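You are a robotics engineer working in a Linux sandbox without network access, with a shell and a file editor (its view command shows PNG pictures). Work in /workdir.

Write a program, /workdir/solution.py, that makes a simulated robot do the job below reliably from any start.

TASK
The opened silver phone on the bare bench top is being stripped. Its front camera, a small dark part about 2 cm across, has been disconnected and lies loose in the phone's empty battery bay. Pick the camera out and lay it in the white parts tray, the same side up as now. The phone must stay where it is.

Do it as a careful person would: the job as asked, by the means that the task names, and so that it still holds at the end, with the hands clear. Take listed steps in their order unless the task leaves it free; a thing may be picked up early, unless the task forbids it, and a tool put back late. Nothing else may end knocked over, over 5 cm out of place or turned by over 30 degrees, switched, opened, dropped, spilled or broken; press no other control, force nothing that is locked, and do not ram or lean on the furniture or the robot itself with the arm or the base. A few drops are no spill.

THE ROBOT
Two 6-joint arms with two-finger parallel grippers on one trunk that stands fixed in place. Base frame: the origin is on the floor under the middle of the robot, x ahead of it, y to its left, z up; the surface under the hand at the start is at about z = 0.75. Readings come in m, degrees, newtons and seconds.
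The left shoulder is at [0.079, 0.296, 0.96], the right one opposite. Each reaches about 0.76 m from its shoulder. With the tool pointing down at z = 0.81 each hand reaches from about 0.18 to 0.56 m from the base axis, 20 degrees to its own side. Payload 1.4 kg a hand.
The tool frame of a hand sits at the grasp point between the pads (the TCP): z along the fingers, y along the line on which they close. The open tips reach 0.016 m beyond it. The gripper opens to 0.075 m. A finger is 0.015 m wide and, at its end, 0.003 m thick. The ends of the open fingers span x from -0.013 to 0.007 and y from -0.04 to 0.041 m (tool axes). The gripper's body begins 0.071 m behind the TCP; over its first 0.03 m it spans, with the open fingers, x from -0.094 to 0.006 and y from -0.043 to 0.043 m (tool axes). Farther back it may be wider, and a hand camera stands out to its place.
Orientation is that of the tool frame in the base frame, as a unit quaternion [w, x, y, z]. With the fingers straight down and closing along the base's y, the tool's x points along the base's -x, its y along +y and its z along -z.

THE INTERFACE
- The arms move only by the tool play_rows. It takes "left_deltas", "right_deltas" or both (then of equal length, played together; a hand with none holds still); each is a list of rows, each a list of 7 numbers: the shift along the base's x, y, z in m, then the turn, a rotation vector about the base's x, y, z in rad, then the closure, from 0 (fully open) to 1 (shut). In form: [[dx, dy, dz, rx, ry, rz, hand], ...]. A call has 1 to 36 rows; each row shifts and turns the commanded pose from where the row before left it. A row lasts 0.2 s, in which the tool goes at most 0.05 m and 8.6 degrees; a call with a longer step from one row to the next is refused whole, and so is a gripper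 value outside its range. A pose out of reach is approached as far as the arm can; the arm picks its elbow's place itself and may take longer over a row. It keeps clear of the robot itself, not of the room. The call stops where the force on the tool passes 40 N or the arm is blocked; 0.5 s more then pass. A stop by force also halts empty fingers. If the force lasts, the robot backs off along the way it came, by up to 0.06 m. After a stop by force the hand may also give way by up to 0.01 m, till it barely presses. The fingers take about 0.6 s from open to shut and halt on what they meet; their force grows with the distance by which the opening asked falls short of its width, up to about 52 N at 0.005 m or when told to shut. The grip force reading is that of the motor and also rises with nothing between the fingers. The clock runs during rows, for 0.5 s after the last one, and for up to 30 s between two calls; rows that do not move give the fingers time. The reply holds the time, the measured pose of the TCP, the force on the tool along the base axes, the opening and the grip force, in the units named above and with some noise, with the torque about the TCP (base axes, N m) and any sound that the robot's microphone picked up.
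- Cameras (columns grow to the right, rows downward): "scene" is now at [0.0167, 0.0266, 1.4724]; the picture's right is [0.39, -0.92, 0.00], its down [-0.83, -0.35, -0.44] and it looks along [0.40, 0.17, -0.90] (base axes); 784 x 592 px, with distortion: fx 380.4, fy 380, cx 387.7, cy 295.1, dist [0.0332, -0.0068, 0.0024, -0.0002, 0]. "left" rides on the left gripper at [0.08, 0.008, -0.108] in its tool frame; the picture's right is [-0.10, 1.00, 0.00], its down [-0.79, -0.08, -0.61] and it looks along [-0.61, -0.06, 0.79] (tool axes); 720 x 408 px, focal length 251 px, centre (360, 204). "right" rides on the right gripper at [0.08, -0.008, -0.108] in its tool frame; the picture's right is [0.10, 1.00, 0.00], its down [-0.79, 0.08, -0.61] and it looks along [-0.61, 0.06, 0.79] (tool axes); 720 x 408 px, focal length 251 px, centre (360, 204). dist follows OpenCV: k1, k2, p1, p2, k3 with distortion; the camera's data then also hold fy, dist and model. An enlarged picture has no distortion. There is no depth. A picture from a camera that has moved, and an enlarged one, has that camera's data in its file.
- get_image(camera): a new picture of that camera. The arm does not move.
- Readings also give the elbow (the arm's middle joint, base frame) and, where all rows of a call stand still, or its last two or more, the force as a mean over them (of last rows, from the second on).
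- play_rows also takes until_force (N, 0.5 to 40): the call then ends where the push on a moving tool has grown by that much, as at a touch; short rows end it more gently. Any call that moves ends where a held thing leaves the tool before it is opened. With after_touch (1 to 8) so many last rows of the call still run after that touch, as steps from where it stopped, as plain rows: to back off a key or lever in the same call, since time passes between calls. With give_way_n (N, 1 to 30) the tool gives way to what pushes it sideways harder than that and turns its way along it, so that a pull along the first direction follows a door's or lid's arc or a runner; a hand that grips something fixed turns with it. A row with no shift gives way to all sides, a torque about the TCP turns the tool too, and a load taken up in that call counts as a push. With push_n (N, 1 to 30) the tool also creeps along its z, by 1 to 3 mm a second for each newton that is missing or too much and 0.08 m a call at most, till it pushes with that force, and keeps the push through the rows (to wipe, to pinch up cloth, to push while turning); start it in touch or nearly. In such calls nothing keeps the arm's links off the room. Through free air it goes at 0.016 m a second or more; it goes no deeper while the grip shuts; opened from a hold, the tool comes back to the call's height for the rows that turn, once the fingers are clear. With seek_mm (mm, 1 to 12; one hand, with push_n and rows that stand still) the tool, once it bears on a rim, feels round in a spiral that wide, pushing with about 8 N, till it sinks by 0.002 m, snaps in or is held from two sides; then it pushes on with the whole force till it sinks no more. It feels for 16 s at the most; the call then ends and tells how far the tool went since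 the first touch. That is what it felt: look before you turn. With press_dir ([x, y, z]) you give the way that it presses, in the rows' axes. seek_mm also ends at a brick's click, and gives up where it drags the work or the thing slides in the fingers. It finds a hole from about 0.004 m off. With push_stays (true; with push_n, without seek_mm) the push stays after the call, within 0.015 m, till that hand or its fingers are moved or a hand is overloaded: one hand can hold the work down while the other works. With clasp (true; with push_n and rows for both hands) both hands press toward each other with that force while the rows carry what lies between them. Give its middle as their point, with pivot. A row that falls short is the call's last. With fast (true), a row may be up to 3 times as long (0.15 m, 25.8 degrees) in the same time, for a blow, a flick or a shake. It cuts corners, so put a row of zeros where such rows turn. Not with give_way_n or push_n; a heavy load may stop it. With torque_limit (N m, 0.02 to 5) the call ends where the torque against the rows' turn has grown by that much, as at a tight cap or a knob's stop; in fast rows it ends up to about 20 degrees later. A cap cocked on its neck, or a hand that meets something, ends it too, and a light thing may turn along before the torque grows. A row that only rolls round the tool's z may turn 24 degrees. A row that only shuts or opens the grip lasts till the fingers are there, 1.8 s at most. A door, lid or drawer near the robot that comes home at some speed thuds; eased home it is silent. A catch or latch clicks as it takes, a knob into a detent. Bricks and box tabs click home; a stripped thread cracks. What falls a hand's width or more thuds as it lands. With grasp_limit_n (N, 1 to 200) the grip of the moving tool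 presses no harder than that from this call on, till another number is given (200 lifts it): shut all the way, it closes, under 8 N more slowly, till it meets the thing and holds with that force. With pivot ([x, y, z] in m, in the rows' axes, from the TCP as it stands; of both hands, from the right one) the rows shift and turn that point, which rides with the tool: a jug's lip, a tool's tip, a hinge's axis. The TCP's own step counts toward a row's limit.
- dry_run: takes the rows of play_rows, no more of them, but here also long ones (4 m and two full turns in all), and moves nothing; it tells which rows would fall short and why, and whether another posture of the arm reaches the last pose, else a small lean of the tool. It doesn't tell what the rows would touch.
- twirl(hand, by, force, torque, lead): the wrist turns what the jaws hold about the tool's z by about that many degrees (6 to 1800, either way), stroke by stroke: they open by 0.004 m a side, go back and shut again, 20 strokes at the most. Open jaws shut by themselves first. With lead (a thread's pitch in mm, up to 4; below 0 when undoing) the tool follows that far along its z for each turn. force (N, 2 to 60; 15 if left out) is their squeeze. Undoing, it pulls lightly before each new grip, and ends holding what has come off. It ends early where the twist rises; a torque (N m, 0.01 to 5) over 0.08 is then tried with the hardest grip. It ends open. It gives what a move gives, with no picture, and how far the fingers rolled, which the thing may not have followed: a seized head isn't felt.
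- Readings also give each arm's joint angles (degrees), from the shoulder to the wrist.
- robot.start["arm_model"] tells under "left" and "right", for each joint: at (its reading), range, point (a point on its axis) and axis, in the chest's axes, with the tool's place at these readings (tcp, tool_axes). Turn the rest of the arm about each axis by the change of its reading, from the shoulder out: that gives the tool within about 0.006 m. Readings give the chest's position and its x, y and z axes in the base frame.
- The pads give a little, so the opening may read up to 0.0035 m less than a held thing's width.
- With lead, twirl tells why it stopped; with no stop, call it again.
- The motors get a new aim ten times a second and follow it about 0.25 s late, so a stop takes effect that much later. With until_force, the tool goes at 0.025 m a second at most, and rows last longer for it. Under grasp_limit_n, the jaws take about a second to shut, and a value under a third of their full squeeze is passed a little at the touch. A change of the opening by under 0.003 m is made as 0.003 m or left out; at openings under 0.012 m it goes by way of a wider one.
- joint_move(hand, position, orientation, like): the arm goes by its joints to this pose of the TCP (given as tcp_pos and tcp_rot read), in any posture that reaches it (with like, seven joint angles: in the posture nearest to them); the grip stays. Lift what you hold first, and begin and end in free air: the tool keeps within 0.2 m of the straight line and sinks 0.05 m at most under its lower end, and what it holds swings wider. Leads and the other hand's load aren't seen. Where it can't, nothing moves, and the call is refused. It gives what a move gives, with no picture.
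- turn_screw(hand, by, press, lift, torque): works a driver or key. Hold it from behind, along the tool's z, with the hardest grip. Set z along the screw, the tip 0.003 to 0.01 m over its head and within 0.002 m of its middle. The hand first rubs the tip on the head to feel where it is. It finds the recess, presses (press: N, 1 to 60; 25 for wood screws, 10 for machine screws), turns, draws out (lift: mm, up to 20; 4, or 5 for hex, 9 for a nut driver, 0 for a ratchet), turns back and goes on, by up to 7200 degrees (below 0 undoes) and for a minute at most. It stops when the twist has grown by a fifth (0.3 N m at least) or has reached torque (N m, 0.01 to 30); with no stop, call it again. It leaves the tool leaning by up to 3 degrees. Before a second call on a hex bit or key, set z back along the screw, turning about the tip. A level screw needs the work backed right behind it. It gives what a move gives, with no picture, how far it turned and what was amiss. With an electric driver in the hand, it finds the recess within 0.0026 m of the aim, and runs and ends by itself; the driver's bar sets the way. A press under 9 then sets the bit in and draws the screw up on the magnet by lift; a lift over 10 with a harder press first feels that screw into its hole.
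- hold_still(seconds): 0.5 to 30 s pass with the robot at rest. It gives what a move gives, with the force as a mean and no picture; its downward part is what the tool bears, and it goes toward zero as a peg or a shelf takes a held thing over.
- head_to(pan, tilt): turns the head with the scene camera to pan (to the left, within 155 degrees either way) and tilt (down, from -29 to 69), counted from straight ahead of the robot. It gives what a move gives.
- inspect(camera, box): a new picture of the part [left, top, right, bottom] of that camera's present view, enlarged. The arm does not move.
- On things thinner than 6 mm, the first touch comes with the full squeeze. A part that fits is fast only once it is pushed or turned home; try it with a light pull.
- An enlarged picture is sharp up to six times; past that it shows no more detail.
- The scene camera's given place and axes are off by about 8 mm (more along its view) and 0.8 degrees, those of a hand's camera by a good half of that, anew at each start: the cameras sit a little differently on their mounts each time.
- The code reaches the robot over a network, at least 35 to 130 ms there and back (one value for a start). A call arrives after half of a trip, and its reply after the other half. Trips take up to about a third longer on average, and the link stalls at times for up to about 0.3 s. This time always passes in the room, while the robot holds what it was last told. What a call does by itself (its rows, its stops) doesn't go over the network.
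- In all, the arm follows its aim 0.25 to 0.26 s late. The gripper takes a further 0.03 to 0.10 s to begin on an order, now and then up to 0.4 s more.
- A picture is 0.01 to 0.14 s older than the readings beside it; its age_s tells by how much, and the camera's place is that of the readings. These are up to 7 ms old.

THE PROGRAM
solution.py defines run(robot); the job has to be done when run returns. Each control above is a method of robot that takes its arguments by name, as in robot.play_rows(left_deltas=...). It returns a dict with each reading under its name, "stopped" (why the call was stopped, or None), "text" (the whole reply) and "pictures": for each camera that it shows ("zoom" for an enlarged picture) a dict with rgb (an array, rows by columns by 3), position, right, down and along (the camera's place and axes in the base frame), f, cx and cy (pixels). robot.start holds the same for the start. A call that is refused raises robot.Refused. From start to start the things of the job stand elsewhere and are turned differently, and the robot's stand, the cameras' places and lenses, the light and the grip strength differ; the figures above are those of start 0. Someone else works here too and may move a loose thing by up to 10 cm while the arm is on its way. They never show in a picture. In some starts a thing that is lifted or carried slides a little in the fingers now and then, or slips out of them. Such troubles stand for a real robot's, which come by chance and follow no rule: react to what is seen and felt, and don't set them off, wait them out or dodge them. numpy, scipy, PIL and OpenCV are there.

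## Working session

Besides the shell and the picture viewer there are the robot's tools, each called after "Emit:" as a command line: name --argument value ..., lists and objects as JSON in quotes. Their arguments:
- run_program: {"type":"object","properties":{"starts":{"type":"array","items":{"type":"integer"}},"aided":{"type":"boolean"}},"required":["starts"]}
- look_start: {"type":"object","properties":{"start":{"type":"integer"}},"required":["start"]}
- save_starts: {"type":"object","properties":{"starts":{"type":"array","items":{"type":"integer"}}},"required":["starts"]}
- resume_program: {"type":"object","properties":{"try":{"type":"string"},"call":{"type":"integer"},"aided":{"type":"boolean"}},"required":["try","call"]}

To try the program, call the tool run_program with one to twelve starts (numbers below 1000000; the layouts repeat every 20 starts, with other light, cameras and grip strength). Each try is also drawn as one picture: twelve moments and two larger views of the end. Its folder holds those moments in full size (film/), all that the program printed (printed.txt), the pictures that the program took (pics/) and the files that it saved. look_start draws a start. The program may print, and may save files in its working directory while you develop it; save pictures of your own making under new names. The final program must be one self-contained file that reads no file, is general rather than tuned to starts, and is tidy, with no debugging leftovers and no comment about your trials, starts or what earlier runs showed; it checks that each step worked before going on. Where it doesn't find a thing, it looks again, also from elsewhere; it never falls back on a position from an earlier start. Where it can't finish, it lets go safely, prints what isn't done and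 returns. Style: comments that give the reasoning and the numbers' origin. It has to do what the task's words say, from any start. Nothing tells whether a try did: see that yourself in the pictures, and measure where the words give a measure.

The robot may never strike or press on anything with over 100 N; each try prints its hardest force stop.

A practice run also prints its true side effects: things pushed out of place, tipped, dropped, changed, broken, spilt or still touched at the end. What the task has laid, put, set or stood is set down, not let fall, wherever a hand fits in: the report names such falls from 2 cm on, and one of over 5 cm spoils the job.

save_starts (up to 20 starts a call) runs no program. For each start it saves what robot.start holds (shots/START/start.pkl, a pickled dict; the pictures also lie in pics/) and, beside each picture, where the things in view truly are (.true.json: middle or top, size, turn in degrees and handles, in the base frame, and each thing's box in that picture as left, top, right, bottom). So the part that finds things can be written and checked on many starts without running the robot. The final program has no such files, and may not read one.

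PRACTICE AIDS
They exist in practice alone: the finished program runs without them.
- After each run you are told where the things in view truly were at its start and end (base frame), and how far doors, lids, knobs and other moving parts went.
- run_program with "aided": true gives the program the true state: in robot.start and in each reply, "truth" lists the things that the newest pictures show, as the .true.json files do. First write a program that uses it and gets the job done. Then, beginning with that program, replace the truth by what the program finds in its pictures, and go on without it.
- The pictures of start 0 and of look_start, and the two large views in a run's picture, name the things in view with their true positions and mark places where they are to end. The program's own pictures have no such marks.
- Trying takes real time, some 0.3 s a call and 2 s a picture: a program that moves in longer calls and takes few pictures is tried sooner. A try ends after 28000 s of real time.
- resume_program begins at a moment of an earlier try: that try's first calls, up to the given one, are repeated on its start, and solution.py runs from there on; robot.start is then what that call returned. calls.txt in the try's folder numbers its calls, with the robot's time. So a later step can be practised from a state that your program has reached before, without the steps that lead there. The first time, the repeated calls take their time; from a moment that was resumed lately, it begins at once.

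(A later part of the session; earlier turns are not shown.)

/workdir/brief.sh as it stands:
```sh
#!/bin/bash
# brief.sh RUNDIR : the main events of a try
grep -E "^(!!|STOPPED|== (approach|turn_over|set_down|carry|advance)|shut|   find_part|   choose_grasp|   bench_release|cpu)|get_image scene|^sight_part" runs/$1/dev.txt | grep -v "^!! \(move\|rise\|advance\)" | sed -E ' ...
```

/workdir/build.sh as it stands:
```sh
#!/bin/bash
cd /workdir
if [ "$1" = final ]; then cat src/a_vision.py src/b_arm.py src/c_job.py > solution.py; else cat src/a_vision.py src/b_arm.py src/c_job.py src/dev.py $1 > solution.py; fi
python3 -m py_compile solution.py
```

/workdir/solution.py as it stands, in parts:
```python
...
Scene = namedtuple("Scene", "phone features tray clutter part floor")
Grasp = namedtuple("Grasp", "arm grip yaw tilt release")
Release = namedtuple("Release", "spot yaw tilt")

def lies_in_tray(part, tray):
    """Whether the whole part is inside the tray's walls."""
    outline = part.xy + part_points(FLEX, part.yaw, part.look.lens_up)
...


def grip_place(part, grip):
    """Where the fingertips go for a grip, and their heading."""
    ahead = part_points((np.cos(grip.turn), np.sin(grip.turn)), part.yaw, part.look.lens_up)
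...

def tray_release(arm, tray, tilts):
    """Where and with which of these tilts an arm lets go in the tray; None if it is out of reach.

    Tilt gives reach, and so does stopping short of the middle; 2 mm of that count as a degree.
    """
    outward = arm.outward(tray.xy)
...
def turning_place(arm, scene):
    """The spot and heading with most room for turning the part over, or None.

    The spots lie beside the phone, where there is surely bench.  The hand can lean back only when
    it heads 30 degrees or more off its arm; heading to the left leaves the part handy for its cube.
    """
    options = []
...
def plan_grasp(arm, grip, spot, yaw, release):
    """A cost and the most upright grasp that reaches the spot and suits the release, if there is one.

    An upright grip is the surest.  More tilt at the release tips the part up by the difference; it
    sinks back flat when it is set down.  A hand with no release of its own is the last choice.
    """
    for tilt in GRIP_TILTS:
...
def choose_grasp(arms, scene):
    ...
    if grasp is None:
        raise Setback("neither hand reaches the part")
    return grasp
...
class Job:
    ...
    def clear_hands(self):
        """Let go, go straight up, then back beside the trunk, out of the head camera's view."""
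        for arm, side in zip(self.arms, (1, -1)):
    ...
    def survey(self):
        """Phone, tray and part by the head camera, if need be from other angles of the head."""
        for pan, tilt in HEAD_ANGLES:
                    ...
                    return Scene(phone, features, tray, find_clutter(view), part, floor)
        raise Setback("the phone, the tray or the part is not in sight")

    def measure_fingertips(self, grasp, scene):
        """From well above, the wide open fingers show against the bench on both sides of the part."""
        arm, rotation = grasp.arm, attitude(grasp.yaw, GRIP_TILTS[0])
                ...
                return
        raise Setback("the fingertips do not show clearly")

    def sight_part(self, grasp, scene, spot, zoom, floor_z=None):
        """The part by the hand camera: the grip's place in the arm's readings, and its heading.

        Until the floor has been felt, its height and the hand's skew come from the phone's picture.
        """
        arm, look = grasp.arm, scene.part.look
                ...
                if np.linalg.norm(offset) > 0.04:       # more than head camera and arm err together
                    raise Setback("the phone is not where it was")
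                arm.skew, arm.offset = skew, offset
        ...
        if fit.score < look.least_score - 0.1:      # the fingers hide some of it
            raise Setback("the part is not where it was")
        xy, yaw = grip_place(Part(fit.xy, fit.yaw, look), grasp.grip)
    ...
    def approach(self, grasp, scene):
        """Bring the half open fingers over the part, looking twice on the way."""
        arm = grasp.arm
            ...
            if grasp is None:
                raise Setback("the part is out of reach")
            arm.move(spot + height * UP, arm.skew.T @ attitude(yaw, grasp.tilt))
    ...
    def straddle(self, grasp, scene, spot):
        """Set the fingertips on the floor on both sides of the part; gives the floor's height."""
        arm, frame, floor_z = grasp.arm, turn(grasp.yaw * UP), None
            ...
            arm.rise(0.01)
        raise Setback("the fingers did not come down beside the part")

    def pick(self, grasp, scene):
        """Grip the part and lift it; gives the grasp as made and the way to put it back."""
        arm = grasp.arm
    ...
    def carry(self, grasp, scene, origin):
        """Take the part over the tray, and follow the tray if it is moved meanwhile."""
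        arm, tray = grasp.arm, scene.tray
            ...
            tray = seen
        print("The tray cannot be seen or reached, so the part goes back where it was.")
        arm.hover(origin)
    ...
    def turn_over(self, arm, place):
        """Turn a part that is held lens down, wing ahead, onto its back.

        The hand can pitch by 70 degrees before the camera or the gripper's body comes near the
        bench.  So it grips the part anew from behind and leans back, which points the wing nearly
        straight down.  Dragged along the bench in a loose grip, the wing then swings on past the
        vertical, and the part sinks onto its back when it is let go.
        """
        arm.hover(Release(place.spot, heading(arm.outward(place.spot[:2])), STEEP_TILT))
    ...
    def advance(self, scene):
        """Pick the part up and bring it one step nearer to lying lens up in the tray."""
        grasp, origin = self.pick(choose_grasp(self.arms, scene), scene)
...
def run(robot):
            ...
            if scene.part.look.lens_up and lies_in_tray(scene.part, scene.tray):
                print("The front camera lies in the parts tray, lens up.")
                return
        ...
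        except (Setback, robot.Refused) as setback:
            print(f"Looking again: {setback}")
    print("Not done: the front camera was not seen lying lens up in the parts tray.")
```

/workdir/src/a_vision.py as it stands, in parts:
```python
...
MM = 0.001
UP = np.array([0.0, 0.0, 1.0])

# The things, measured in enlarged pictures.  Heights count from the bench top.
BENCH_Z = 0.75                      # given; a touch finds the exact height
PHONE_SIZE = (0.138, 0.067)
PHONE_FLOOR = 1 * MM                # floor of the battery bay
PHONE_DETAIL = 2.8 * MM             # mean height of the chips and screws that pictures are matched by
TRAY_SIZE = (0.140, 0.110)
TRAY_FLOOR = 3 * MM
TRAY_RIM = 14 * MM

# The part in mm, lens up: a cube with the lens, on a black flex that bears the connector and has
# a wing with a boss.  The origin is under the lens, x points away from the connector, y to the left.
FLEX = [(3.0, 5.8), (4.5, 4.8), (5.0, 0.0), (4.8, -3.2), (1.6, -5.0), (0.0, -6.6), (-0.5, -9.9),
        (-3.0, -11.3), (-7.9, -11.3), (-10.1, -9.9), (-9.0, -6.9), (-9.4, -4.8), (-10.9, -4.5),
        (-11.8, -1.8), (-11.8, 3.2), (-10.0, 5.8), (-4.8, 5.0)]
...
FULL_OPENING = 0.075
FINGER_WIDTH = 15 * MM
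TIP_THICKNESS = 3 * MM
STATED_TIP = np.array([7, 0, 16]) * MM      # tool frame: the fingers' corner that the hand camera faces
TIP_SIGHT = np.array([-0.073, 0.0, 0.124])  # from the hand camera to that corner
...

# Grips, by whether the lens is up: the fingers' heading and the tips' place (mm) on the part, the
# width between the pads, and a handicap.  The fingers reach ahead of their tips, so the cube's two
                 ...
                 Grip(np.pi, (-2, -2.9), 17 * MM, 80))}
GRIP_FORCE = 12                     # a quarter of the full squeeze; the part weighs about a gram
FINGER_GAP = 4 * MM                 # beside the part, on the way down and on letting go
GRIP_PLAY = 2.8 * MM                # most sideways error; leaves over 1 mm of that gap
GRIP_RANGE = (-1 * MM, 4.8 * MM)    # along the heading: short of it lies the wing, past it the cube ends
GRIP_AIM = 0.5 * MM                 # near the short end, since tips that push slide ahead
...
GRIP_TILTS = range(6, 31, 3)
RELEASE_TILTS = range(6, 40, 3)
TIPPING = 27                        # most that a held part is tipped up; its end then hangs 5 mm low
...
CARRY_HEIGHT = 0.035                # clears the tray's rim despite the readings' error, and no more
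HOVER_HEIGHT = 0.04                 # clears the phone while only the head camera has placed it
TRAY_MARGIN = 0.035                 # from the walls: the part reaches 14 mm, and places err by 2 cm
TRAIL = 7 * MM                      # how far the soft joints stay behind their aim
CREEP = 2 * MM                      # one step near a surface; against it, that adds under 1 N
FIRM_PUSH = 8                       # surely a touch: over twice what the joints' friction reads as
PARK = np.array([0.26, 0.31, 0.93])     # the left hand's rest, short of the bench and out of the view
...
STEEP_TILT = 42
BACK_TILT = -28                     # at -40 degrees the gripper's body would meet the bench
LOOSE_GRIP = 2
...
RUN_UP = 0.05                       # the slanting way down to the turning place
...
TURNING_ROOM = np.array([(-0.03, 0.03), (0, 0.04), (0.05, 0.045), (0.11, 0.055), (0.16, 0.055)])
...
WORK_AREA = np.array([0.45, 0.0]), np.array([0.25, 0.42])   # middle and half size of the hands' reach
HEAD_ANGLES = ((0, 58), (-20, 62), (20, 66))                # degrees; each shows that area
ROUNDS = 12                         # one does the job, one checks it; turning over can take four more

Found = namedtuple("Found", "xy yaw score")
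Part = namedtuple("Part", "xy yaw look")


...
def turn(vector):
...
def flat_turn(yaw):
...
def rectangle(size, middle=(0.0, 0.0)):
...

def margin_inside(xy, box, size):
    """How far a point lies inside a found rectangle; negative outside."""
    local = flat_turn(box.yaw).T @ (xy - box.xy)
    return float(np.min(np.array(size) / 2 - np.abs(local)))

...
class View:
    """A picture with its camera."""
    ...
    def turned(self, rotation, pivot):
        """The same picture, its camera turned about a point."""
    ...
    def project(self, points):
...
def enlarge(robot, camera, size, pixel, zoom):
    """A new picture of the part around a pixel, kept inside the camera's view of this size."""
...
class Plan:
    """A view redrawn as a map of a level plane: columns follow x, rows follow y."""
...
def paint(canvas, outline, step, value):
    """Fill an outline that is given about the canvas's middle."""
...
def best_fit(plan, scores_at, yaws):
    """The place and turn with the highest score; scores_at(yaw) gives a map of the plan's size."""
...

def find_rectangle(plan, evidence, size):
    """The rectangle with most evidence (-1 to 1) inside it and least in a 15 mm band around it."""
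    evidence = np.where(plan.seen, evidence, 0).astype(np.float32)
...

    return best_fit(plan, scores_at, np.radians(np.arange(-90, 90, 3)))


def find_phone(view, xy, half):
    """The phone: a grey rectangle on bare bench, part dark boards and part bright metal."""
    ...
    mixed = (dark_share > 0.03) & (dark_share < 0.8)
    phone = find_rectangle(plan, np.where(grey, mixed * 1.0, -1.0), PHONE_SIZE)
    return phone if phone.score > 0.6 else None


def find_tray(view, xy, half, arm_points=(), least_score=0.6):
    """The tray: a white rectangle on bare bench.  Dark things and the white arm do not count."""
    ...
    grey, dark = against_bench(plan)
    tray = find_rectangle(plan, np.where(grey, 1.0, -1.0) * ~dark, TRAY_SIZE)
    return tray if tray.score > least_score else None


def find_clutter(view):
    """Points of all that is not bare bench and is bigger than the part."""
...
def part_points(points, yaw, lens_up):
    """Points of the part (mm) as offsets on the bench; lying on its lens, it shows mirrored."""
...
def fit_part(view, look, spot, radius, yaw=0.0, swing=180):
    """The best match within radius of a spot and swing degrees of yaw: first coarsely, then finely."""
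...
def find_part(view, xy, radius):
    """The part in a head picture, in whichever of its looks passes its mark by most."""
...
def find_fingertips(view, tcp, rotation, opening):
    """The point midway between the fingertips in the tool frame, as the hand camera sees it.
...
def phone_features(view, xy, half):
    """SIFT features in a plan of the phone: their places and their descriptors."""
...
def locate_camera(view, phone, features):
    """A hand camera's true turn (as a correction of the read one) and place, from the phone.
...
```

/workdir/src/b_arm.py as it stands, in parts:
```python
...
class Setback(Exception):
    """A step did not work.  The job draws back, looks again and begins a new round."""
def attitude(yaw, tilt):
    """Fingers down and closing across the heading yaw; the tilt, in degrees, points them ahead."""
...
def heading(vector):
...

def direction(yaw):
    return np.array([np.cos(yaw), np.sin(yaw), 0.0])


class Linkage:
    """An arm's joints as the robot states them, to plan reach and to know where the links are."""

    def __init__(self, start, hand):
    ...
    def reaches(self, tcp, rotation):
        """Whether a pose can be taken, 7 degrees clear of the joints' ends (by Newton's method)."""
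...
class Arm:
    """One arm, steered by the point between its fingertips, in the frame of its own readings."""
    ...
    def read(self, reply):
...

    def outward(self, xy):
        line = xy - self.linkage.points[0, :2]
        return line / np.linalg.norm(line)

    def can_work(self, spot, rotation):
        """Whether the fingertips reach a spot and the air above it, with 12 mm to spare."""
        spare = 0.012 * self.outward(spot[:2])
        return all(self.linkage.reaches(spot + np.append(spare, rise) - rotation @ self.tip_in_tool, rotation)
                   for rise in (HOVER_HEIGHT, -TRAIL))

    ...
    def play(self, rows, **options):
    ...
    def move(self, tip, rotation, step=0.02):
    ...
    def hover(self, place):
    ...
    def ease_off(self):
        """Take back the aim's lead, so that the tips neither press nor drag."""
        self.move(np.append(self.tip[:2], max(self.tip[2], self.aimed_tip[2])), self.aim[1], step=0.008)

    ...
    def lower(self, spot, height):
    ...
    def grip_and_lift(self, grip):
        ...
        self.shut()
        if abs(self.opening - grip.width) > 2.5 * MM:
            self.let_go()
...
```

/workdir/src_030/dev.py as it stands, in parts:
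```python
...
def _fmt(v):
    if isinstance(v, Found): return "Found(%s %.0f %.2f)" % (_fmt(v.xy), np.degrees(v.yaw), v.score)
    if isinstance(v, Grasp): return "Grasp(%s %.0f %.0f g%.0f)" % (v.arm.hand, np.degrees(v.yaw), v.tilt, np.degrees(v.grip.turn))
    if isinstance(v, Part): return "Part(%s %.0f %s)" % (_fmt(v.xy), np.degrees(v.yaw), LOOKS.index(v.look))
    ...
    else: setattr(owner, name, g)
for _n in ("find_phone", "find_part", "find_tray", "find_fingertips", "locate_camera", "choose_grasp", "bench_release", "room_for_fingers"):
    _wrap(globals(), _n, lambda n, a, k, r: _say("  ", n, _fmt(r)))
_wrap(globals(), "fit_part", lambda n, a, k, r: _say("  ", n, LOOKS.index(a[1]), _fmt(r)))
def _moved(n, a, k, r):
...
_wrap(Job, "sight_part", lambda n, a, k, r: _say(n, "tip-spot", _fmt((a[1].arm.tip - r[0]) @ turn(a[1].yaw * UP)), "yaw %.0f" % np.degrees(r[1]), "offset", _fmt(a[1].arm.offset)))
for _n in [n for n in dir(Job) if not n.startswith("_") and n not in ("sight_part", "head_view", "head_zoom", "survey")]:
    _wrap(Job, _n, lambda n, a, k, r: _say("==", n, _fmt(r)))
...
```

```bash
cd /workdir && python3 - <<'EOF'
a=open('src/a_vision.py').read()
def rep(s,old,new,n=1):
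    assert s.count(old)>=1,old
    if n: assert s.count(old)==n,(old,s.count(old))
    return s.replace(old,new)
a=rep(a,'''PHONE_FLOOR = 1 * MM                # floor of the battery bay
''','''BAY_SIZE = (0.087, 0.039)
BAY_AT = (-4.5 * MM, 9.5 * MM)      # from the phone's middle, toward its top and its left
BAY_FLOOR = 1 * MM
BOARD_TOP = 5 * MM                  # the boards and modules around the bay
''')
a=a.replace("PHONE_FLOOR","BAY_FLOOR")
i,j=a.index("# Grips, by whether"),a.index("GRIP_FORCE = 12")
a=a[:i]+'''# A grip: the fingers' heading and the tips' place (mm) on the part, the least and the most that the
# pads then stand apart, and a handicap.  The fingers reach ahead of their tips, so the cube's two
# free sides can be taken in one heading only.  A cube that sits askew reads up to 2.5 mm wider.
Grip = namedtuple("Grip", "turn middle least_width width handicap")
CUBE_GRIP = Grip(0.0, (0, 0), 7 * MM, 9.4 * MM, 0)
EDGE_WIDTH = 14.5 * MM              # the least for a grip on the flex's edges; the cube's diagonal is less
WING_AHEAD = -np.pi / 2
'''+a[j:]
a=rep(a,'''Found = namedtuple("Found", "xy yaw score")
''','''Found = namedtuple("Found", "xy yaw score")
Box = namedtuple("Box", "xy yaw size")
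''')
a=rep(a,'''def margin_inside(xy, box, size):
    """How far a point lies inside a found rectangle; negative outside."""
    local = flat_turn(box.yaw).T @ (xy - box.xy)
    return float(np.min(np.array(size) / 2 - np.abs(local)))''','''def margin_inside(xy, box):
    """How far a point lies inside a box; negative outside."""
    local = flat_turn(box.yaw).T @ (xy - box.xy)
    return float(np.min(np.array(box.size) / 2 - np.abs(local)))''')
a=rep(a,'''def find_rectangle(plan, evidence, size):
    """The rectangle with most evidence (-1 to 1) inside it and least in a 15 mm band around it."""''','''def find_box(plan, evidence, size, least_score):
    """The box with most evidence (-1 to 1) inside it and least in a 15 mm band around it, or None.

    A thing in full view scores about 0.85, and half of that with half of it hidden.
    """''')
a=rep(a,'''    return best_fit(plan, scores_at, np.radians(np.arange(-90, 90, 3)))
''','''    fit = best_fit(plan, scores_at, np.radians(np.arange(-90, 90, 3)))
    return Box(fit.xy, fit.yaw, size) if fit.score > least_score else None
''')
a=rep(a,'''    phone = find_rectangle(plan, np.where(grey, mixed * 1.0, -1.0), PHONE_SIZE)
    return phone if phone.score > 0.6 else None
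''','''    return find_box(plan, np.where(grey, mixed * 1.0, -1.0), PHONE_SIZE, 0.6)


def find_bay(view, phone):
    """The battery bay: of its two possible places in the phone, the brighter one."""
    bays = [Box(phone.xy + flat_turn(yaw) @ BAY_AT, yaw, BAY_SIZE) for yaw in (phone.yaw, phone.yaw + np.pi)]
    plan = Plan(view, phone.xy, BENCH_Z + BAY_FLOOR, PHONE_SIZE[0] / 2, 1 * MM)

    def brightness(bay):
        mask = np.zeros(plan.seen.shape, np.uint8)
        paint(mask, bay.xy - phone.xy + rectangle(BAY_SIZE) @ flat_turn(bay.yaw).T, plan.step, 255)
        return plan.rgb[mask > 0].mean()

    return max(bays, key=brightness)
''')
a=rep(a,'''    tray = find_rectangle(plan, np.where(grey, 1.0, -1.0) * ~dark, TRAY_SIZE)
    return tray if tray.score > least_score else None
''','''    return find_box(plan, np.where(grey, 1.0, -1.0) * ~dark, TRAY_SIZE, least_score)
''')
open('src/a_vision.py','w').write(a)

b=open('src/b_arm.py').read()
b=rep(b,"if abs(self.opening - grip.width) > 2.5 * MM:","if not grip.least_width < self.opening < grip.width + 2.5 * MM:")
b=rep(b,'''def direction(yaw):
    return np.array([np.cos(yaw), np.sin(yaw), 0.0])
''','''def direction(yaw):
    return np.array([np.cos(yaw), np.sin(yaw), 0.0])


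def wrap(angle):
    return heading(direction(angle))
''')
b=rep(b,'''    def outward(self, xy):
        line = xy - self.linkage.points[0, :2]
        return line / np.linalg.norm(line)
''','''    def outward(self, place):
        """The heading from the shoulder to a place; the wrist is then in the middle of its range."""
        return heading(place[:2] - self.linkage.points[0, :2])
''')
b=rep(b,'''        spare = 0.012 * self.outward(spot[:2])
        return all(self.linkage.reaches(spot + np.append(spare, rise) - rotation @ self.tip_in_tool, rotation)
                   for rise in (HOVER_HEIGHT, -TRAIL))''','''        tcp = spot + 0.012 * direction(self.outward(spot)) - rotation @ self.tip_in_tool
        return all(self.linkage.reaches(tcp + rise * UP, rotation) for rise in (HOVER_HEIGHT, -TRAIL))''')
open('src/b_arm.py','w').write(b)
EOF
cat > src/c_job.py <<'EOF'


# ---------------------------------------------------------------- planning

Scene = namedtuple("Scene", "phone bay features tray clutter part")
Grasp = namedtuple("Grasp", "arm grip yaw tilt release")
Release = namedtuple("Release", "spot yaw tilt")


def lies_in_tray(part, tray):
    """Whether the whole part is inside the tray's walls."""
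    outline = part.xy + part_points(FLEX, part.yaw, part.look.lens_up)
    return all(margin_inside(point, tray) > 2 * MM for point in outline)


def ground(scene):
    """The height of what the part lies on, and the boxes whose sides are walls to the fingers."""
    xy = scene.part.xy
    if margin_inside(xy, scene.bay) > 0:
        return BAY_FLOOR, [scene.bay]
    if margin_inside(xy, scene.phone) > 0:
        return BOARD_TOP, []
    if margin_inside(xy, scene.tray) > 0:
        return TRAY_FLOOR, [scene.tray._replace(size=np.array(TRAY_SIZE) - 2 * TRAY_WALL)]
    return 0.0, [scene.phone, scene.tray]


def edge_grip(turn, handicap):
    """A grip on the flex's outer edges.  It is the surer, the more nearly the points that the pads
    meet lie opposite each other; the tips stand 3 mm short of the nearer one."""
    along, across = (FLEX @ flat_turn(turn)).T
    met = [along[np.abs(across - edge) < 0.3].mean() for edge in (across.min(), across.max())]
    middle = flat_turn(turn) @ (min(met) - 3, (across.min() + across.max()) / 2)
    return Grip(turn, middle, EDGE_WIDTH, np.ptp(across) * MM, handicap + 5 * np.ptp(met))


def grips(lens_up):
    """The grip of choice for either side up, and edge grips all round for where it does not fit."""
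    first = CUBE_GRIP if lens_up else edge_grip(WING_AHEAD, 0)
    return [first] + [edge_grip(turn, 80) for turn in np.radians(np.arange(-180, 180, 15))]


def grip_place(part, grip):
    """Where the fingertips go for a grip, and their heading."""
    ahead = part_points(direction(grip.turn)[:2], part.yaw, part.look.lens_up)
    return part.xy + part_points(grip.middle, part.yaw, part.look.lens_up), heading(ahead)


def room_for_fingers(scene, grip):
    """The least distance from the half open fingers to a wall; negative if they would stand on it."""
    xy, yaw = grip_place(scene.part, grip)
    span = grip.width + 2 * (FINGER_GAP + TIP_THICKNESS)
    corners = xy + rectangle((FINGER_WIDTH, span), (FINGER_WIDTH / 2, 0)) @ flat_turn(yaw).T
    return min((np.sign(margin_inside(scene.part.xy, box)) * margin_inside(corner, box)
                for box in ground(scene)[1] for corner in corners), default=np.inf)


def tray_release(arm, tray, tilts):
    """Where and with which of these tilts an arm lets go in the tray; None if it is out of reach.

    Tilt gives reach, and so does stopping short of the middle; 2 mm of that count as a degree.
    """
    yaw = arm.outward(tray.xy)
    for _, short, tilt in sorted((tilt + short / 2, short, tilt) for short in (0, 10, 20) for tilt in tilts):
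        spot = np.append(tray.xy, BENCH_Z + TRAY_FLOOR) - short * MM * direction(yaw)
        if margin_inside(spot[:2], tray) > TRAY_MARGIN and arm.can_work(spot + arm.offset, attitude(yaw, tilt)):
            return Release(spot + arm.offset, yaw, tilt)
    return None


def bench_release(arm, other, phone, tray, tilts):
    """A bare spot between phone and tray from which the other hand can take the part on, or None."""
    for tilt in tilts:
        for xy in np.linspace(tray.xy, phone.xy, 20):
            spot, yaw = np.append(xy, BENCH_Z), (arm.outward(xy) + other.outward(xy)) / 2
            if (max(margin_inside(xy, phone), margin_inside(xy, tray)) < -TRAY_MARGIN
                    and arm.can_work(spot + arm.offset, attitude(yaw, tilt))
                    and other.can_work(spot, attitude(yaw, GRIP_TILTS[-3]))):
                return Release(spot + arm.offset, yaw, tilt)
    return None


def turning_place(arm, scene):
    """The spot and heading with most room for turning the part over, or None.

    The spots lie close around the phone, where there is bench.  The hand can lean back only when it
    heads 30 degrees or more off its arm; heading to the left leaves the part handy for the cube grip.
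    """
    options = []
    along, radius = TURNING_ROOM.T
    for local in product(np.linspace(-0.1, 0.1, 9), np.linspace(-0.16, 0.16, 17)):
        xy = scene.phone.xy + flat_turn(scene.phone.yaw) @ local
        for yaw in arm.outward(xy) + np.radians(np.arange(30, 101, 10)):
            room = scene.clutter.query(xy + np.outer(along, direction(yaw)[:2]))[0] - radius
            options.append((room.min(), Release(np.append(xy, BENCH_Z) + arm.offset, yaw, GRIP_TILTS[0])))
    for room, place in sorted(options, key=lambda option: -option[0]):
        lane = [place.spot + ahead * direction(place.yaw) for ahead in (-RUN_UP, RUN_UP / 2)]
        if (room > 0 and all(arm.can_work(spot, attitude(place.yaw, BACK_TILT)) for spot in lane)
                and arm.can_work(place.spot, attitude(arm.outward(place.spot), STEEP_TILT))):
            return place
    return None


def plan_grasp(arm, grip, spot, yaw, release):
    """A cost and the most upright grasp that reaches the spot and suits the release, if there is one.

    An upright grip is the surest.  More tilt at the release tips the part up by the difference; it
    sinks back flat when it is set down.  A hand with no release of its own is the last choice.
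    """
    for tilt in GRIP_TILTS:
        tipping = max(release.tilt - tilt, 0) if release else 0
        if tipping <= TIPPING and arm.can_work(spot, arm.skew.T @ attitude(yaw, tilt)):
            return tilt ** 2 / 8 + (tipping if release else 200), Grasp(arm, grip, yaw, tilt, release)
    return np.inf, None


def choose_grasp(arms, scene, missed):
    """The hand and grip that cost least.  missed holds the headings of grips that have just failed."""
    lens_up = scene.part.look.lens_up
    releases = [tray_release(arm, scene.tray, RELEASE_TILTS) if lens_up else turning_place(arm, scene)
                for arm in arms]
    least_cost, best = np.inf, None
    for grip in grips(lens_up):
        xy, yaw = grip_place(scene.part, grip)
        # Walls are known to about 2 mm.  Coming 2 mm too near one outweighs the grip of choice, and
        # so do two misses at about this heading.
        handicap = (grip.handicap + 45 * max(2 - room_for_fingers(scene, grip) / MM, 0)
                    + 60 * sum(abs(wrap(yaw - miss)) < np.radians(20) for miss in missed))
        for arm, release in zip(arms, releases):
            if handicap < least_cost:
                spot = np.append(xy, BENCH_Z + ground(scene)[0]) + arm.offset
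                cost, grasp = plan_grasp(arm, grip, spot, yaw, release)
                if cost + handicap < least_cost:
                    least_cost, best = cost + handicap, grasp
    if best is None:
        raise Setback("neither hand reaches the part")
    return best


def release_tilts(grasp):
    return [tilt for tilt in RELEASE_TILTS if 0 <= tilt - grasp.tilt <= TIPPING]


# ---------------------------------------------------------------- the job

class Job:
    def __init__(self, robot):
        self.robot = robot
        self.arms = [Arm(robot, "left"), Arm(robot, "right")]
        self.last_place = None      # where the part was last seen or left the fingers
        self.missed = []            # headings of the grips that failed since it was last lifted

    def other(self, arm):
        return self.arms[arm is self.arms[0]]

    def head_view(self):
        return View(self.robot.get_image(camera="scene")["pictures"]["scene"])

    def head_zoom(self, view, xy):
        return enlarge(self.robot, "scene", view.size, view.project(np.append(xy, BENCH_Z)), 6)

    def leave_part(self, arm):
        arm.let_go()
        self.last_place = (arm.tip - arm.offset)[:2]

    def clear_hands(self):
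        """Let go, go straight up, then back beside the trunk, out of the head camera's view."""
        for arm, side in zip(self.arms, (1, -1)):
            if arm.holding:
                arm.touch_down(np.append(arm.tip[:2], BENCH_Z))
            if arm.closure == 1.0:
                self.leave_part(arm)
            if arm.tip[2] < BENCH_Z + 0.025:
                arm.rise(CARRY_HEIGHT)
            park = PARK * (1, side, 1)
            if np.linalg.norm(arm.tip - park) > 0.03:
                arm.move(park, attitude(0, 0))

    def survey(self):
        """Phone, tray and part by the head camera, if need be from other angles of the head."""
        for pan, tilt in HEAD_ANGLES:
            self.robot.head_to(pan=pan, tilt=tilt)
            view = self.head_view()
            phone, tray = find_phone(view, *WORK_AREA), find_tray(view, *WORK_AREA)
            if phone is None or tray is None:
                continue
            close_up = self.head_zoom(view, phone.xy)
            phone = find_phone(close_up, phone.xy, 0.11) or phone
            # An enlarged picture covers 0.12 m around its middle, more than a thing may be moved.
            for xy in (self.last_place, phone.xy, tray.xy):
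                if xy is not None:
                    part = find_part(close_up if xy is phone.xy else self.head_zoom(view, xy), xy, 0.12)
                    if part is not None:
                        self.last_place = part.xy
                        return Scene(phone, find_bay(close_up, phone), phone_features(close_up, phone.xy, 0.08),
                                     tray, find_clutter(view), part)
        raise Setback("the phone, the tray or the part is not in sight")

    def measure_fingertips(self, grasp, scene):
        """From well above, the wide open fingers show against the bench on both sides of the part."""
        arm, outward = grasp.arm, grasp.arm.outward(scene.part.xy)
        # This high up, the arm reaches only with the hand within 45 degrees of its own heading.
        rotation = attitude(outward + np.clip(wrap(grasp.yaw - outward), -np.pi / 4, np.pi / 4), GRIP_TILTS[0])
        sight = rotation @ TIP_SIGHT
        arm.open_to(FULL_OPENING)
        for height, aside in ((0.15, -0.01), (0.12, 0.03), (0.18, -0.04)):
            behind_tips = np.append(scene.part.xy, BENCH_Z) + aside * rotation[:, 1]
            arm.move(behind_tips + sight * height / sight[2], rotation)
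            tip = find_fingertips(arm.look(2.5), arm.tcp, arm.rotation, arm.opening)
            if tip is not None:
                # The tips truly are about where stated, so the bench seems shifted as much as they do.
                arm.tip_in_tool, arm.offset = tip, rotation @ (tip - STATED_TIP)
                return
        raise Setback("the fingertips do not show clearly")

    def sight_part(self, grasp, scene, spot, zoom, floor_z=None):
        """The part by the hand camera: the grip's place in the arm's readings, and its heading.

        Until the floor has been felt, its height and the hand's skew come from the phone's picture.
        """
        arm, look = grasp.arm, scene.part.look
        view = arm.look(zoom)
        if floor_z is None:
            located = locate_camera(view, scene.phone, scene.features)
            if located:
                skew, position = located
                offset = view.turned(skew, arm.tip).position - position
                if np.linalg.norm(offset) > 0.04:       # more than head camera and arm err together
                    raise Setback("the phone is not where it was")
                arm.skew, arm.offset = skew, offset
            floor_z = BENCH_Z + ground(scene)[0] + arm.offset[2]
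        fit = fit_part(view.turned(arm.skew, arm.tip), look, np.append(spot[:2], floor_z), 0.04, scene.part.yaw, 30)
        if fit.score < look.least_score - 0.1:      # the fingers hide some of it
            raise Setback("the part is not where it was")
        xy, yaw = grip_place(Part(fit.xy, fit.yaw, look), grasp.grip)
        return np.append(xy, floor_z), yaw

    def approach(self, grasp, scene):
        """Bring the half open fingers over the part, looking twice on the way."""
        arm = grasp.arm
        if arm.tip_in_tool is STATED_TIP:
            self.measure_fingertips(grasp, scene)
        arm.open_to(grasp.grip.width + 2 * FINGER_GAP)
        xy, yaw = grip_place(scene.part, grasp.grip)
        spot = np.append(xy, BENCH_Z + ground(scene)[0]) + arm.offset
        for height, zoom in ((HOVER_HEIGHT, 2), (LOW_HEIGHT, 3)):
            _, grasp = plan_grasp(arm, grasp.grip, spot, yaw, grasp.release)
            if grasp is None:
                raise Setback("the part is out of reach")
            arm.move(spot + height * UP, arm.skew.T @ attitude(yaw, grasp.tilt))
            spot, yaw = self.sight_part(grasp, scene, spot, zoom)
        return grasp, spot

    def straddle(self, grasp, scene, spot):
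        """Set the fingertips on the floor on both sides of the part; gives the floor's height."""
        arm, frame, floor_z = grasp.arm, turn(grasp.yaw * UP), None
        aim = GRIP_AIM * frame[:, 0]
        for _ in range(4):
            arm.lower(spot + aim, 0.01)
            spot, _ = self.sight_part(grasp, scene, spot, 3, floor_z)
            if floor_z is None:
                arm.touch_down(spot + aim)
            else:
                arm.lower(spot + aim, 1 * MM)       # no second push, which can make the tips slide
            spot, _ = self.sight_part(grasp, scene, spot, 3, floor_z or arm.tip[2])
            along, across, height = (arm.tip - spot) @ frame
            if abs(across) < GRIP_PLAY:             # so neither finger stands on the part
                floor_z = spot[2]
                if GRIP_RANGE[0] < along < GRIP_RANGE[1] and height < 1.5 * MM:
                    return floor_z
            arm.rise(0.01)
        raise Setback("the fingers did not come down beside the part")

    def pick(self, scene):
        """Grip the part and lift it; gives the grasp as made and the way to put it back."""
        grasp = choose_grasp(self.arms, scene, self.missed)
        arm = grasp.arm
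        self.missed.append(grasp.yaw)
        grasp, spot = self.approach(grasp, scene)
        floor_z = self.straddle(grasp, scene, spot)
        arm.offset[2] = floor_z - BENCH_Z - ground(scene)[0]
        origin = Release(np.append(arm.tip[:2], floor_z), grasp.yaw, grasp.tilt)
        arm.grip_and_lift(grasp.grip)
        self.missed.clear()
        return grasp, origin

    def carry(self, grasp, scene, origin):
        """Take the part over the tray, and follow the tray if it is moved meanwhile."""
        arm, tray, tilts = grasp.arm, scene.tray, release_tilts(grasp)
        for _ in range(3):
            release = tray_release(arm, tray, tilts) or bench_release(arm, self.other(arm), scene.phone, tray, tilts)
            if release is None:
                break
            # The second place, back where the part came from, leaves the head a free view.
            for place in (release, origin):
                arm.hover(place)
                seen = find_tray(self.head_view(), tray.xy, 0.2, arm.outline(), least_score=0.5)
                if seen is not None:
                    break
            else:
                break
            if np.linalg.norm(seen.xy - tray.xy) < 0.01:
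                return release
            tray = seen
        print("The tray cannot be seen or reached, so the part goes back where it was.")
        return origin

    def set_down(self, arm, release):
        arm.hover(release)
        arm.move(release.spot + LOW_HEIGHT * UP, arm.aim[1], step=SLOW)
        arm.touch_down(release.spot)
        self.leave_part(arm)

    def turn_over(self, grasp):
        """Turn a part that is held lens down, wing ahead, onto its back.

        The hand can pitch by 70 degrees before its camera or its body comes near the bench.  So it
        grips the part anew from behind and leans back, which points the wing nearly straight down.
        Dragged along the bench in a loose grip, the wing then swings on past the vertical, and the
        part sinks onto its back when it is let go.
        """
        arm, place = grasp.arm, grasp.release
        self.set_down(arm, Release(place.spot, arm.outward(place.spot), STEEP_TILT))
        start = arm.tip - RUN_UP * direction(place.yaw) + HOVER_HEIGHT * UP
        arm.grip_and_lift(grasp.grip)
        arm.move(start, attitude(place.yaw, BACK_TILT))
        arm.shut(LOOSE_GRIP)
        arm.drag_down(direction(place.yaw))
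        self.leave_part(arm)

    def advance(self, scene):
        """Pick the part up and bring it one step nearer to lying lens up in the tray."""
        grasp, origin = self.pick(scene)
        arm = grasp.arm
        if scene.part.look.lens_up:
            self.set_down(arm, self.carry(grasp, scene, origin))
        elif grasp.release is None:         # this hand has no room to turn it over
            relay = bench_release(arm, self.other(arm), scene.phone, scene.tray, release_tilts(grasp))
            self.set_down(arm, relay or origin)
        elif np.isclose(grasp.grip.turn, WING_AHEAD):
            self.turn_over(grasp)
        else:
            # Lay it so that this grip and the next, wing ahead, each take half of the turn between
            # them.  By way of the arm's own heading, the wrist turns the right way round.
            place = Release(grasp.release.spot, arm.outward(grasp.release.spot), grasp.tilt)
            arm.hover(place)
            self.set_down(arm, place._replace(yaw=place.yaw - wrap(grasp.grip.turn - WING_AHEAD) / 2))


def run(robot):
    job = Job(robot)
    for rounds_left in reversed(range(ROUNDS)):
        try:
            job.clear_hands()
            scene = job.survey()
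            if scene.part.look.lens_up and lies_in_tray(scene.part, scene.tray):
                print("The front camera lies in the parts tray, lens up.")
                return
            if rounds_left > 1:     # the last rounds only let go, draw back and check
                job.advance(scene)
        except (Setback, robot.Refused) as setback:
            print(f"Looking again: {setback}")
    print("Not done: the front camera was not seen lying lens up in the parts tray.")
EOF
python3 - <<'EOF'
import re
a=open('/workdir/src/a_vision.py').read()
a=a.replace("TRAY_RIM = 14 * MM\n","TRAY_RIM = 14 * MM\nTRAY_WALL = 3 * MM                  # its thickness\n")
a=a.replace("TRAY_MARGIN = 0.035 ","LOW_HEIGHT = 0.022                  # from here on down, the tips creep\nTRAY_MARGIN = 0.035 ")
a=a.replace("CREEP = 2 * MM ","SLOW = 8 * MM                       # a row's length near things; in free air it is 20 mm\nCREEP = 2 * MM ")
a=a.replace("ROUNDS = 12                         # one does the job, one checks it; turning over can take four more","ROUNDS = 16                         # one does the job, one checks it; each fall can cost four more")
open('/workdir/src/a_vision.py','w').write(a)
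b=open('/workdir/src/b_arm.py').read()
b=b.replace("step=0.008","step=SLOW")
open('/workdir/src/b_arm.py','w').write(b)
d=open('/workdir/src/dev.py').read()
d=d.replace('''    if isinstance(v, Grasp)''','''    if isinstance(v, Box): return "Box(%s %.0f)" % (_fmt(v.xy), np.degrees(v.yaw))
    if isinstance(v, Grasp)''').replace(', "room_for_fingers")',', "find_bay", "turning_place")').replace('"head_zoom", "survey")','"head_zoom", "survey", "other")')
d=d.replace('''_wrap(globals(), "fit_part"''','''_wrap(globals(), "choose_grasp", lambda n, a, k, r: _say("   choose_grasp room %.1f floor %.0f" % (room_for_fingers(a[1], r.grip) * 1e3, ground(a[1])[0] * 1e3), "cube" if r.grip is CUBE_GRIP else "edge"))
_wrap(globals(), "fit_part"''')
open('/workdir/src/dev.py','w').write(d)
EOF
./build.sh; python3 -m pyflakes solution.py 2>&1 | head
```

```text
python3.13: No module named pyflakes
```

Emit:
resume_program --try "020_start42" --call 53 --aided true

```text
start 42: the program ran to its end; ended at 426 s after 355 calls; force stops 0; side effects: none; picture: runs/034_start42/film.png
truly, at the start (base frame, m): front camera middle [0.476, 0.099, 0.753], turned -90.0 degrees; white parts tray top [0.451, -0.092, 0.753], turned 121.0 degrees; opened phone middle [0.48, 0.09, 0.753], turned -90.0 degrees; parts tray middle [0.451, -0.092, 0.757], turned 121.0 degrees; speaker module middle [0.43, 0.07, 0.753], turned -90.0 degrees; logic board middle [0.489, 0.082, 0.753], turned -90.0 degrees
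truly, at the end (base frame, m): front camera middle [0.417, -0.112, 0.756], turned -153.0 degrees; white parts tray top [0.451, -0.092, 0.753], turned 121.0 degrees; opened phone middle [0.481, 0.092, 0.753], turned -90.0 degrees; speaker module middle [0.431, 0.072, 0.753], turned -90.0 degrees; parts tray middle [0.451, -0.092, 0.757], turned 121.0 degrees; phone screw middle [0.443, 0.063, 0.753], turned -90.0 degrees; logic board middle [0.491, 0.083, 0.753], turned -90.0 degrees; phone screw middle [0.512, 0.064, 0.753], turned -90.0 degrees; phone screw middle [0.532, 0.08, 0.753], turned -90.0 degrees; rear camera middle [0.542, 0.072, 0.753], turned -90.0 degrees; table fan middle [0.601, 0.524, 0.935], turned -90.0 degrees; fan rotor middle [0.597, 0.46, 1.156], turned to -0.2 degrees (shut 0.0, open 360.0); tilting fan head middle [0.597, 0.489, 1.157], turned to -0.0 degrees (shut 0.0, open 30.0)
truly, parts that move: fan dial turns from 0 (shut) to 120 (open) degrees: 0 at the start, 0 to 0 on the way, 0 at the end; fan rotor turns from 0 (shut) to 360 (open) degrees: -0.2 at the start, -0.2 to -0.2 on the way, -0.2 at the end; tilting fan head turns from 0 (shut) to 30 (open) degrees: -0 at the start, -0 to -0 on the way, -0 at the end; tweezer arm turns from 0 (shut) to 3 (open) degrees: 3.2 at the start, 3.2 to 3.2 on the way, 3.2 at the end
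Looking again: the left arm: stopped in row 15 (left hand): the held thing left the tool; the commanded pose is now the measured one
Looking again: the part is not where it was
Looking again: the left arm: stopped in row 2 (left hand): the held thing left the tool; the commanded pose is now the measured one
The front camera lies in the parts tray, lens up.
```

```bash
cd /workdir && ./brief.sh 034_start42 110 | grep -v "find_part None" ; grep -E "get_image" runs/034_start42/dev.txt | sed -E 's/.*(phone [^s]*).*/\1/' | tr '\n' ';'
```

```text
  #2  camera [469.0, 111.0, 753.0] 131 t180 
   find_part Part([481.5, 99.3] 42 2)
   choose_grasp Grasp(left -93 6 g135)
   choose_grasp room 3.7 floor 1 edge
== approach (Grasp(left -95 6 g135), [479.5, 118.3, 755.5])
sight_part tip-spot [0.2, 0.0, 0.0] yaw -93 
shut tip [478.8, 116.1, 754.9] open 23.0 grip 14.9
STOPPED stopped in row 15 (left hand): the held thing left the tool; the commanded pose is now the measured on
  #48  camera [443.0, 135.0, 752.0] -90 t180 
   find_part Part([448.0, 125.7] -182 2)
   choose_grasp Grasp(left -92 6 g-90)
   choose_grasp room 0.2 floor 0 edge
== approach (Grasp(left -82 6 g-90), [451.0, 146.8, 757.3])
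!! sight_part Setback('the part is not where it was')
!! straddle Setback('the part is not where it was')
!! pick Setback('the part is not where it was')
  #91  camera [443.0, 135.0, 752.0] -90 t180 
   find_part Part([448.0, 125.7] -182 2)
   choose_grasp Grasp(left 88 6 g90)
   choose_grasp room 6.9 floor 0 edge
== approach (Grasp(left 90 6 g90), [439.2, 125.0, 753.6])
sight_part tip-spot [-2.0, -0.6, 0.0] yaw 90 
sight_part tip-spot [-0.5, -0.7, -0.3] yaw 90 
shut tip [442.3, 128.5, 750.5] open 16.2 grip 13.9
== set_down None
== advance None
  #186  camera [378.0, 192.0, 752.0] 76 t180 
   find_part Part([390.7, 178.5] -14 2)
   choose_grasp Grasp(left 76 6 g-90)
   choose_grasp room 58.5 floor 0 edge
== approach (Grasp(left 76 6 g-90), [371.7, 182.4, 750.6])
sight_part tip-spot [0.1, -1.0, 0.0] yaw 76 
shut tip [375.5, 181.8, 749.6] open 16.2 grip 15.1
== set_down None
shut tip [382.0, 205.4, 745.3] open 16.4 grip 8.1
shut tip [340.0, 177.0, 786.3] open 16.5 grip 6.1
== turn_over None
== advance None
  #306  camera [394.0, 204.0, 752.0] -146 t0 
   find_part Part([408.7, 192.2] -56 0)
   choose_grasp Grasp(left -56 6 g0)
   choose_grasp room 59.7 floor 0 cube
== approach (Grasp(left -58 6 g0), [405.0, 207.6, 749.9])
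sight_part tip-spot [2.5, 1.1, 0.0] yaw -58 
shut tip [407.6, 208.0, 751.1] open 9.5 grip 13.9
  #347  camera [432.0, -100.0, 789.0] -132 t20 
== carry Release([442.4, -97.3, 754.4] -46 21)
STOPPED stopped in row 2 (left hand): the held thing left the tool; the commanded pose is now the measured one
!! set_down Setback('the left arm: stopped in row 2 (left hand): the held thing left the tool; the commanded p
  #353  camera [417.0, -112.0, 756.0] -153 t0 
   find_part Part([424.8, -124.3] -64 0)
cpu 34
phone [480.0, 90.0, 753.0] -90 t0 ;phone [481.0, 92.0, 753.0] -90 t0 ;phone [481.0, 92.0, 753.0] -90 t0 ;phone [481.0, 92.0, 753.0] -90 t0 ;phone [481.0, 92.0, 753.0] -90 t0 ;phone [481.0, 92.0, 753.0] -90 t0 ;phone [481.0, 92.0, 753.0] -90 t0 ;
```

```bash
cd /workdir && cat > src/exp7.py <<'EOF'

_run0=_run; _Job=Job
def _truth(robot):
    r=robot.get_image(camera="scene")
    T={t["name"]:t for t in r.get("truth",[]) if t["name"]!="opened phone" or t["centre"][2]<0.77}
    return T
def _exp(robot):
    global Job, ROUNDS, print
    import builtins
    job=_Job(robot); Job=lambda r: job
    ROUNDS=10
    rng=np.random.default_rng(int(abs(robot.start["left_tcp_pos"][0]*1e4+robot.start["right_tcp_pos"][1]*1e6)))
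    said=[]; print=lambda *a: said.append(a[0])
    home=None
    for n in range(5):
        try:
            job.clear_hands(); scene=job.survey()
            if home is None: home=scene.part.xy
            grasp,origin=job.pick(scene); arm=grasp.arm
            f=rng.choice([0,0.1,0.15,0.2,0.3,0.5,0.65,0.75])+rng.uniform(-0.03,0.03)
            line=scene.tray.xy-home; xy=home+f*line+rng.uniform(-0.012,0.012,2)
            v=np.append(line/np.linalg.norm(line),0)*rng.choice([0.004,0.016])
            yaw=(1-f)*0+f*arm.outward(xy)+rng.uniform(-0.5,0.5)
            spot=np.append(xy,BENCH_Z+0.002)+arm.offset
            tilt=grasp.tilt+rng.uniform(0,20)
            arm.move(spot+CARRY_HEIGHT*UP-2*v,attitude(yaw,tilt))
            arm.aim=(arm.aim[0]+4*v,arm.aim[1]); arm.closure=0.7
            arm.play([[*v.tolist(),0,0,0,0.7]]*4)
            job.last_place=(arm.tip-arm.offset)[:2]
        except (Setback,robot.Refused) as e: builtins.print("(setup: %s)"%str(e)[:50])
        job.clear_hands(); T=_truth(robot); c=T.get("front camera"); p=T["opened phone"]; p0=np.array(p["centre"])
        _say("=========== DROP",n)
        desc="%s z%.0f t%s y%.0f"%(np.round((np.array(c["centre"])-p0)[:2]*1e3).astype(int).tolist(),c["centre"][2]*1e3-750,c.get("tilt"),c["yaw"]+90) if c else "unseen"
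        said.clear(); k=robot.n; _run0(robot); T=_truth(robot); c=T.get("front camera",{})
        short=[s.replace("Looking again: ","").replace("the ","")[:22] if "held thing" not in s else "slip" for s in said]
        builtins.print(n,desc,"->",short[:-1],"OK" if said[-1].startswith("The front") else "FAIL","t%s"%c.get("tilt"),robot.n-k,"ph",np.round(np.linalg.norm(np.array(T["opened phone"]["centre"])-p0)*1e3))
        if not said[-1].startswith("The front"): return
_run=_exp
EOF
./build.sh src/exp7.py
```

```text
(no output)
```

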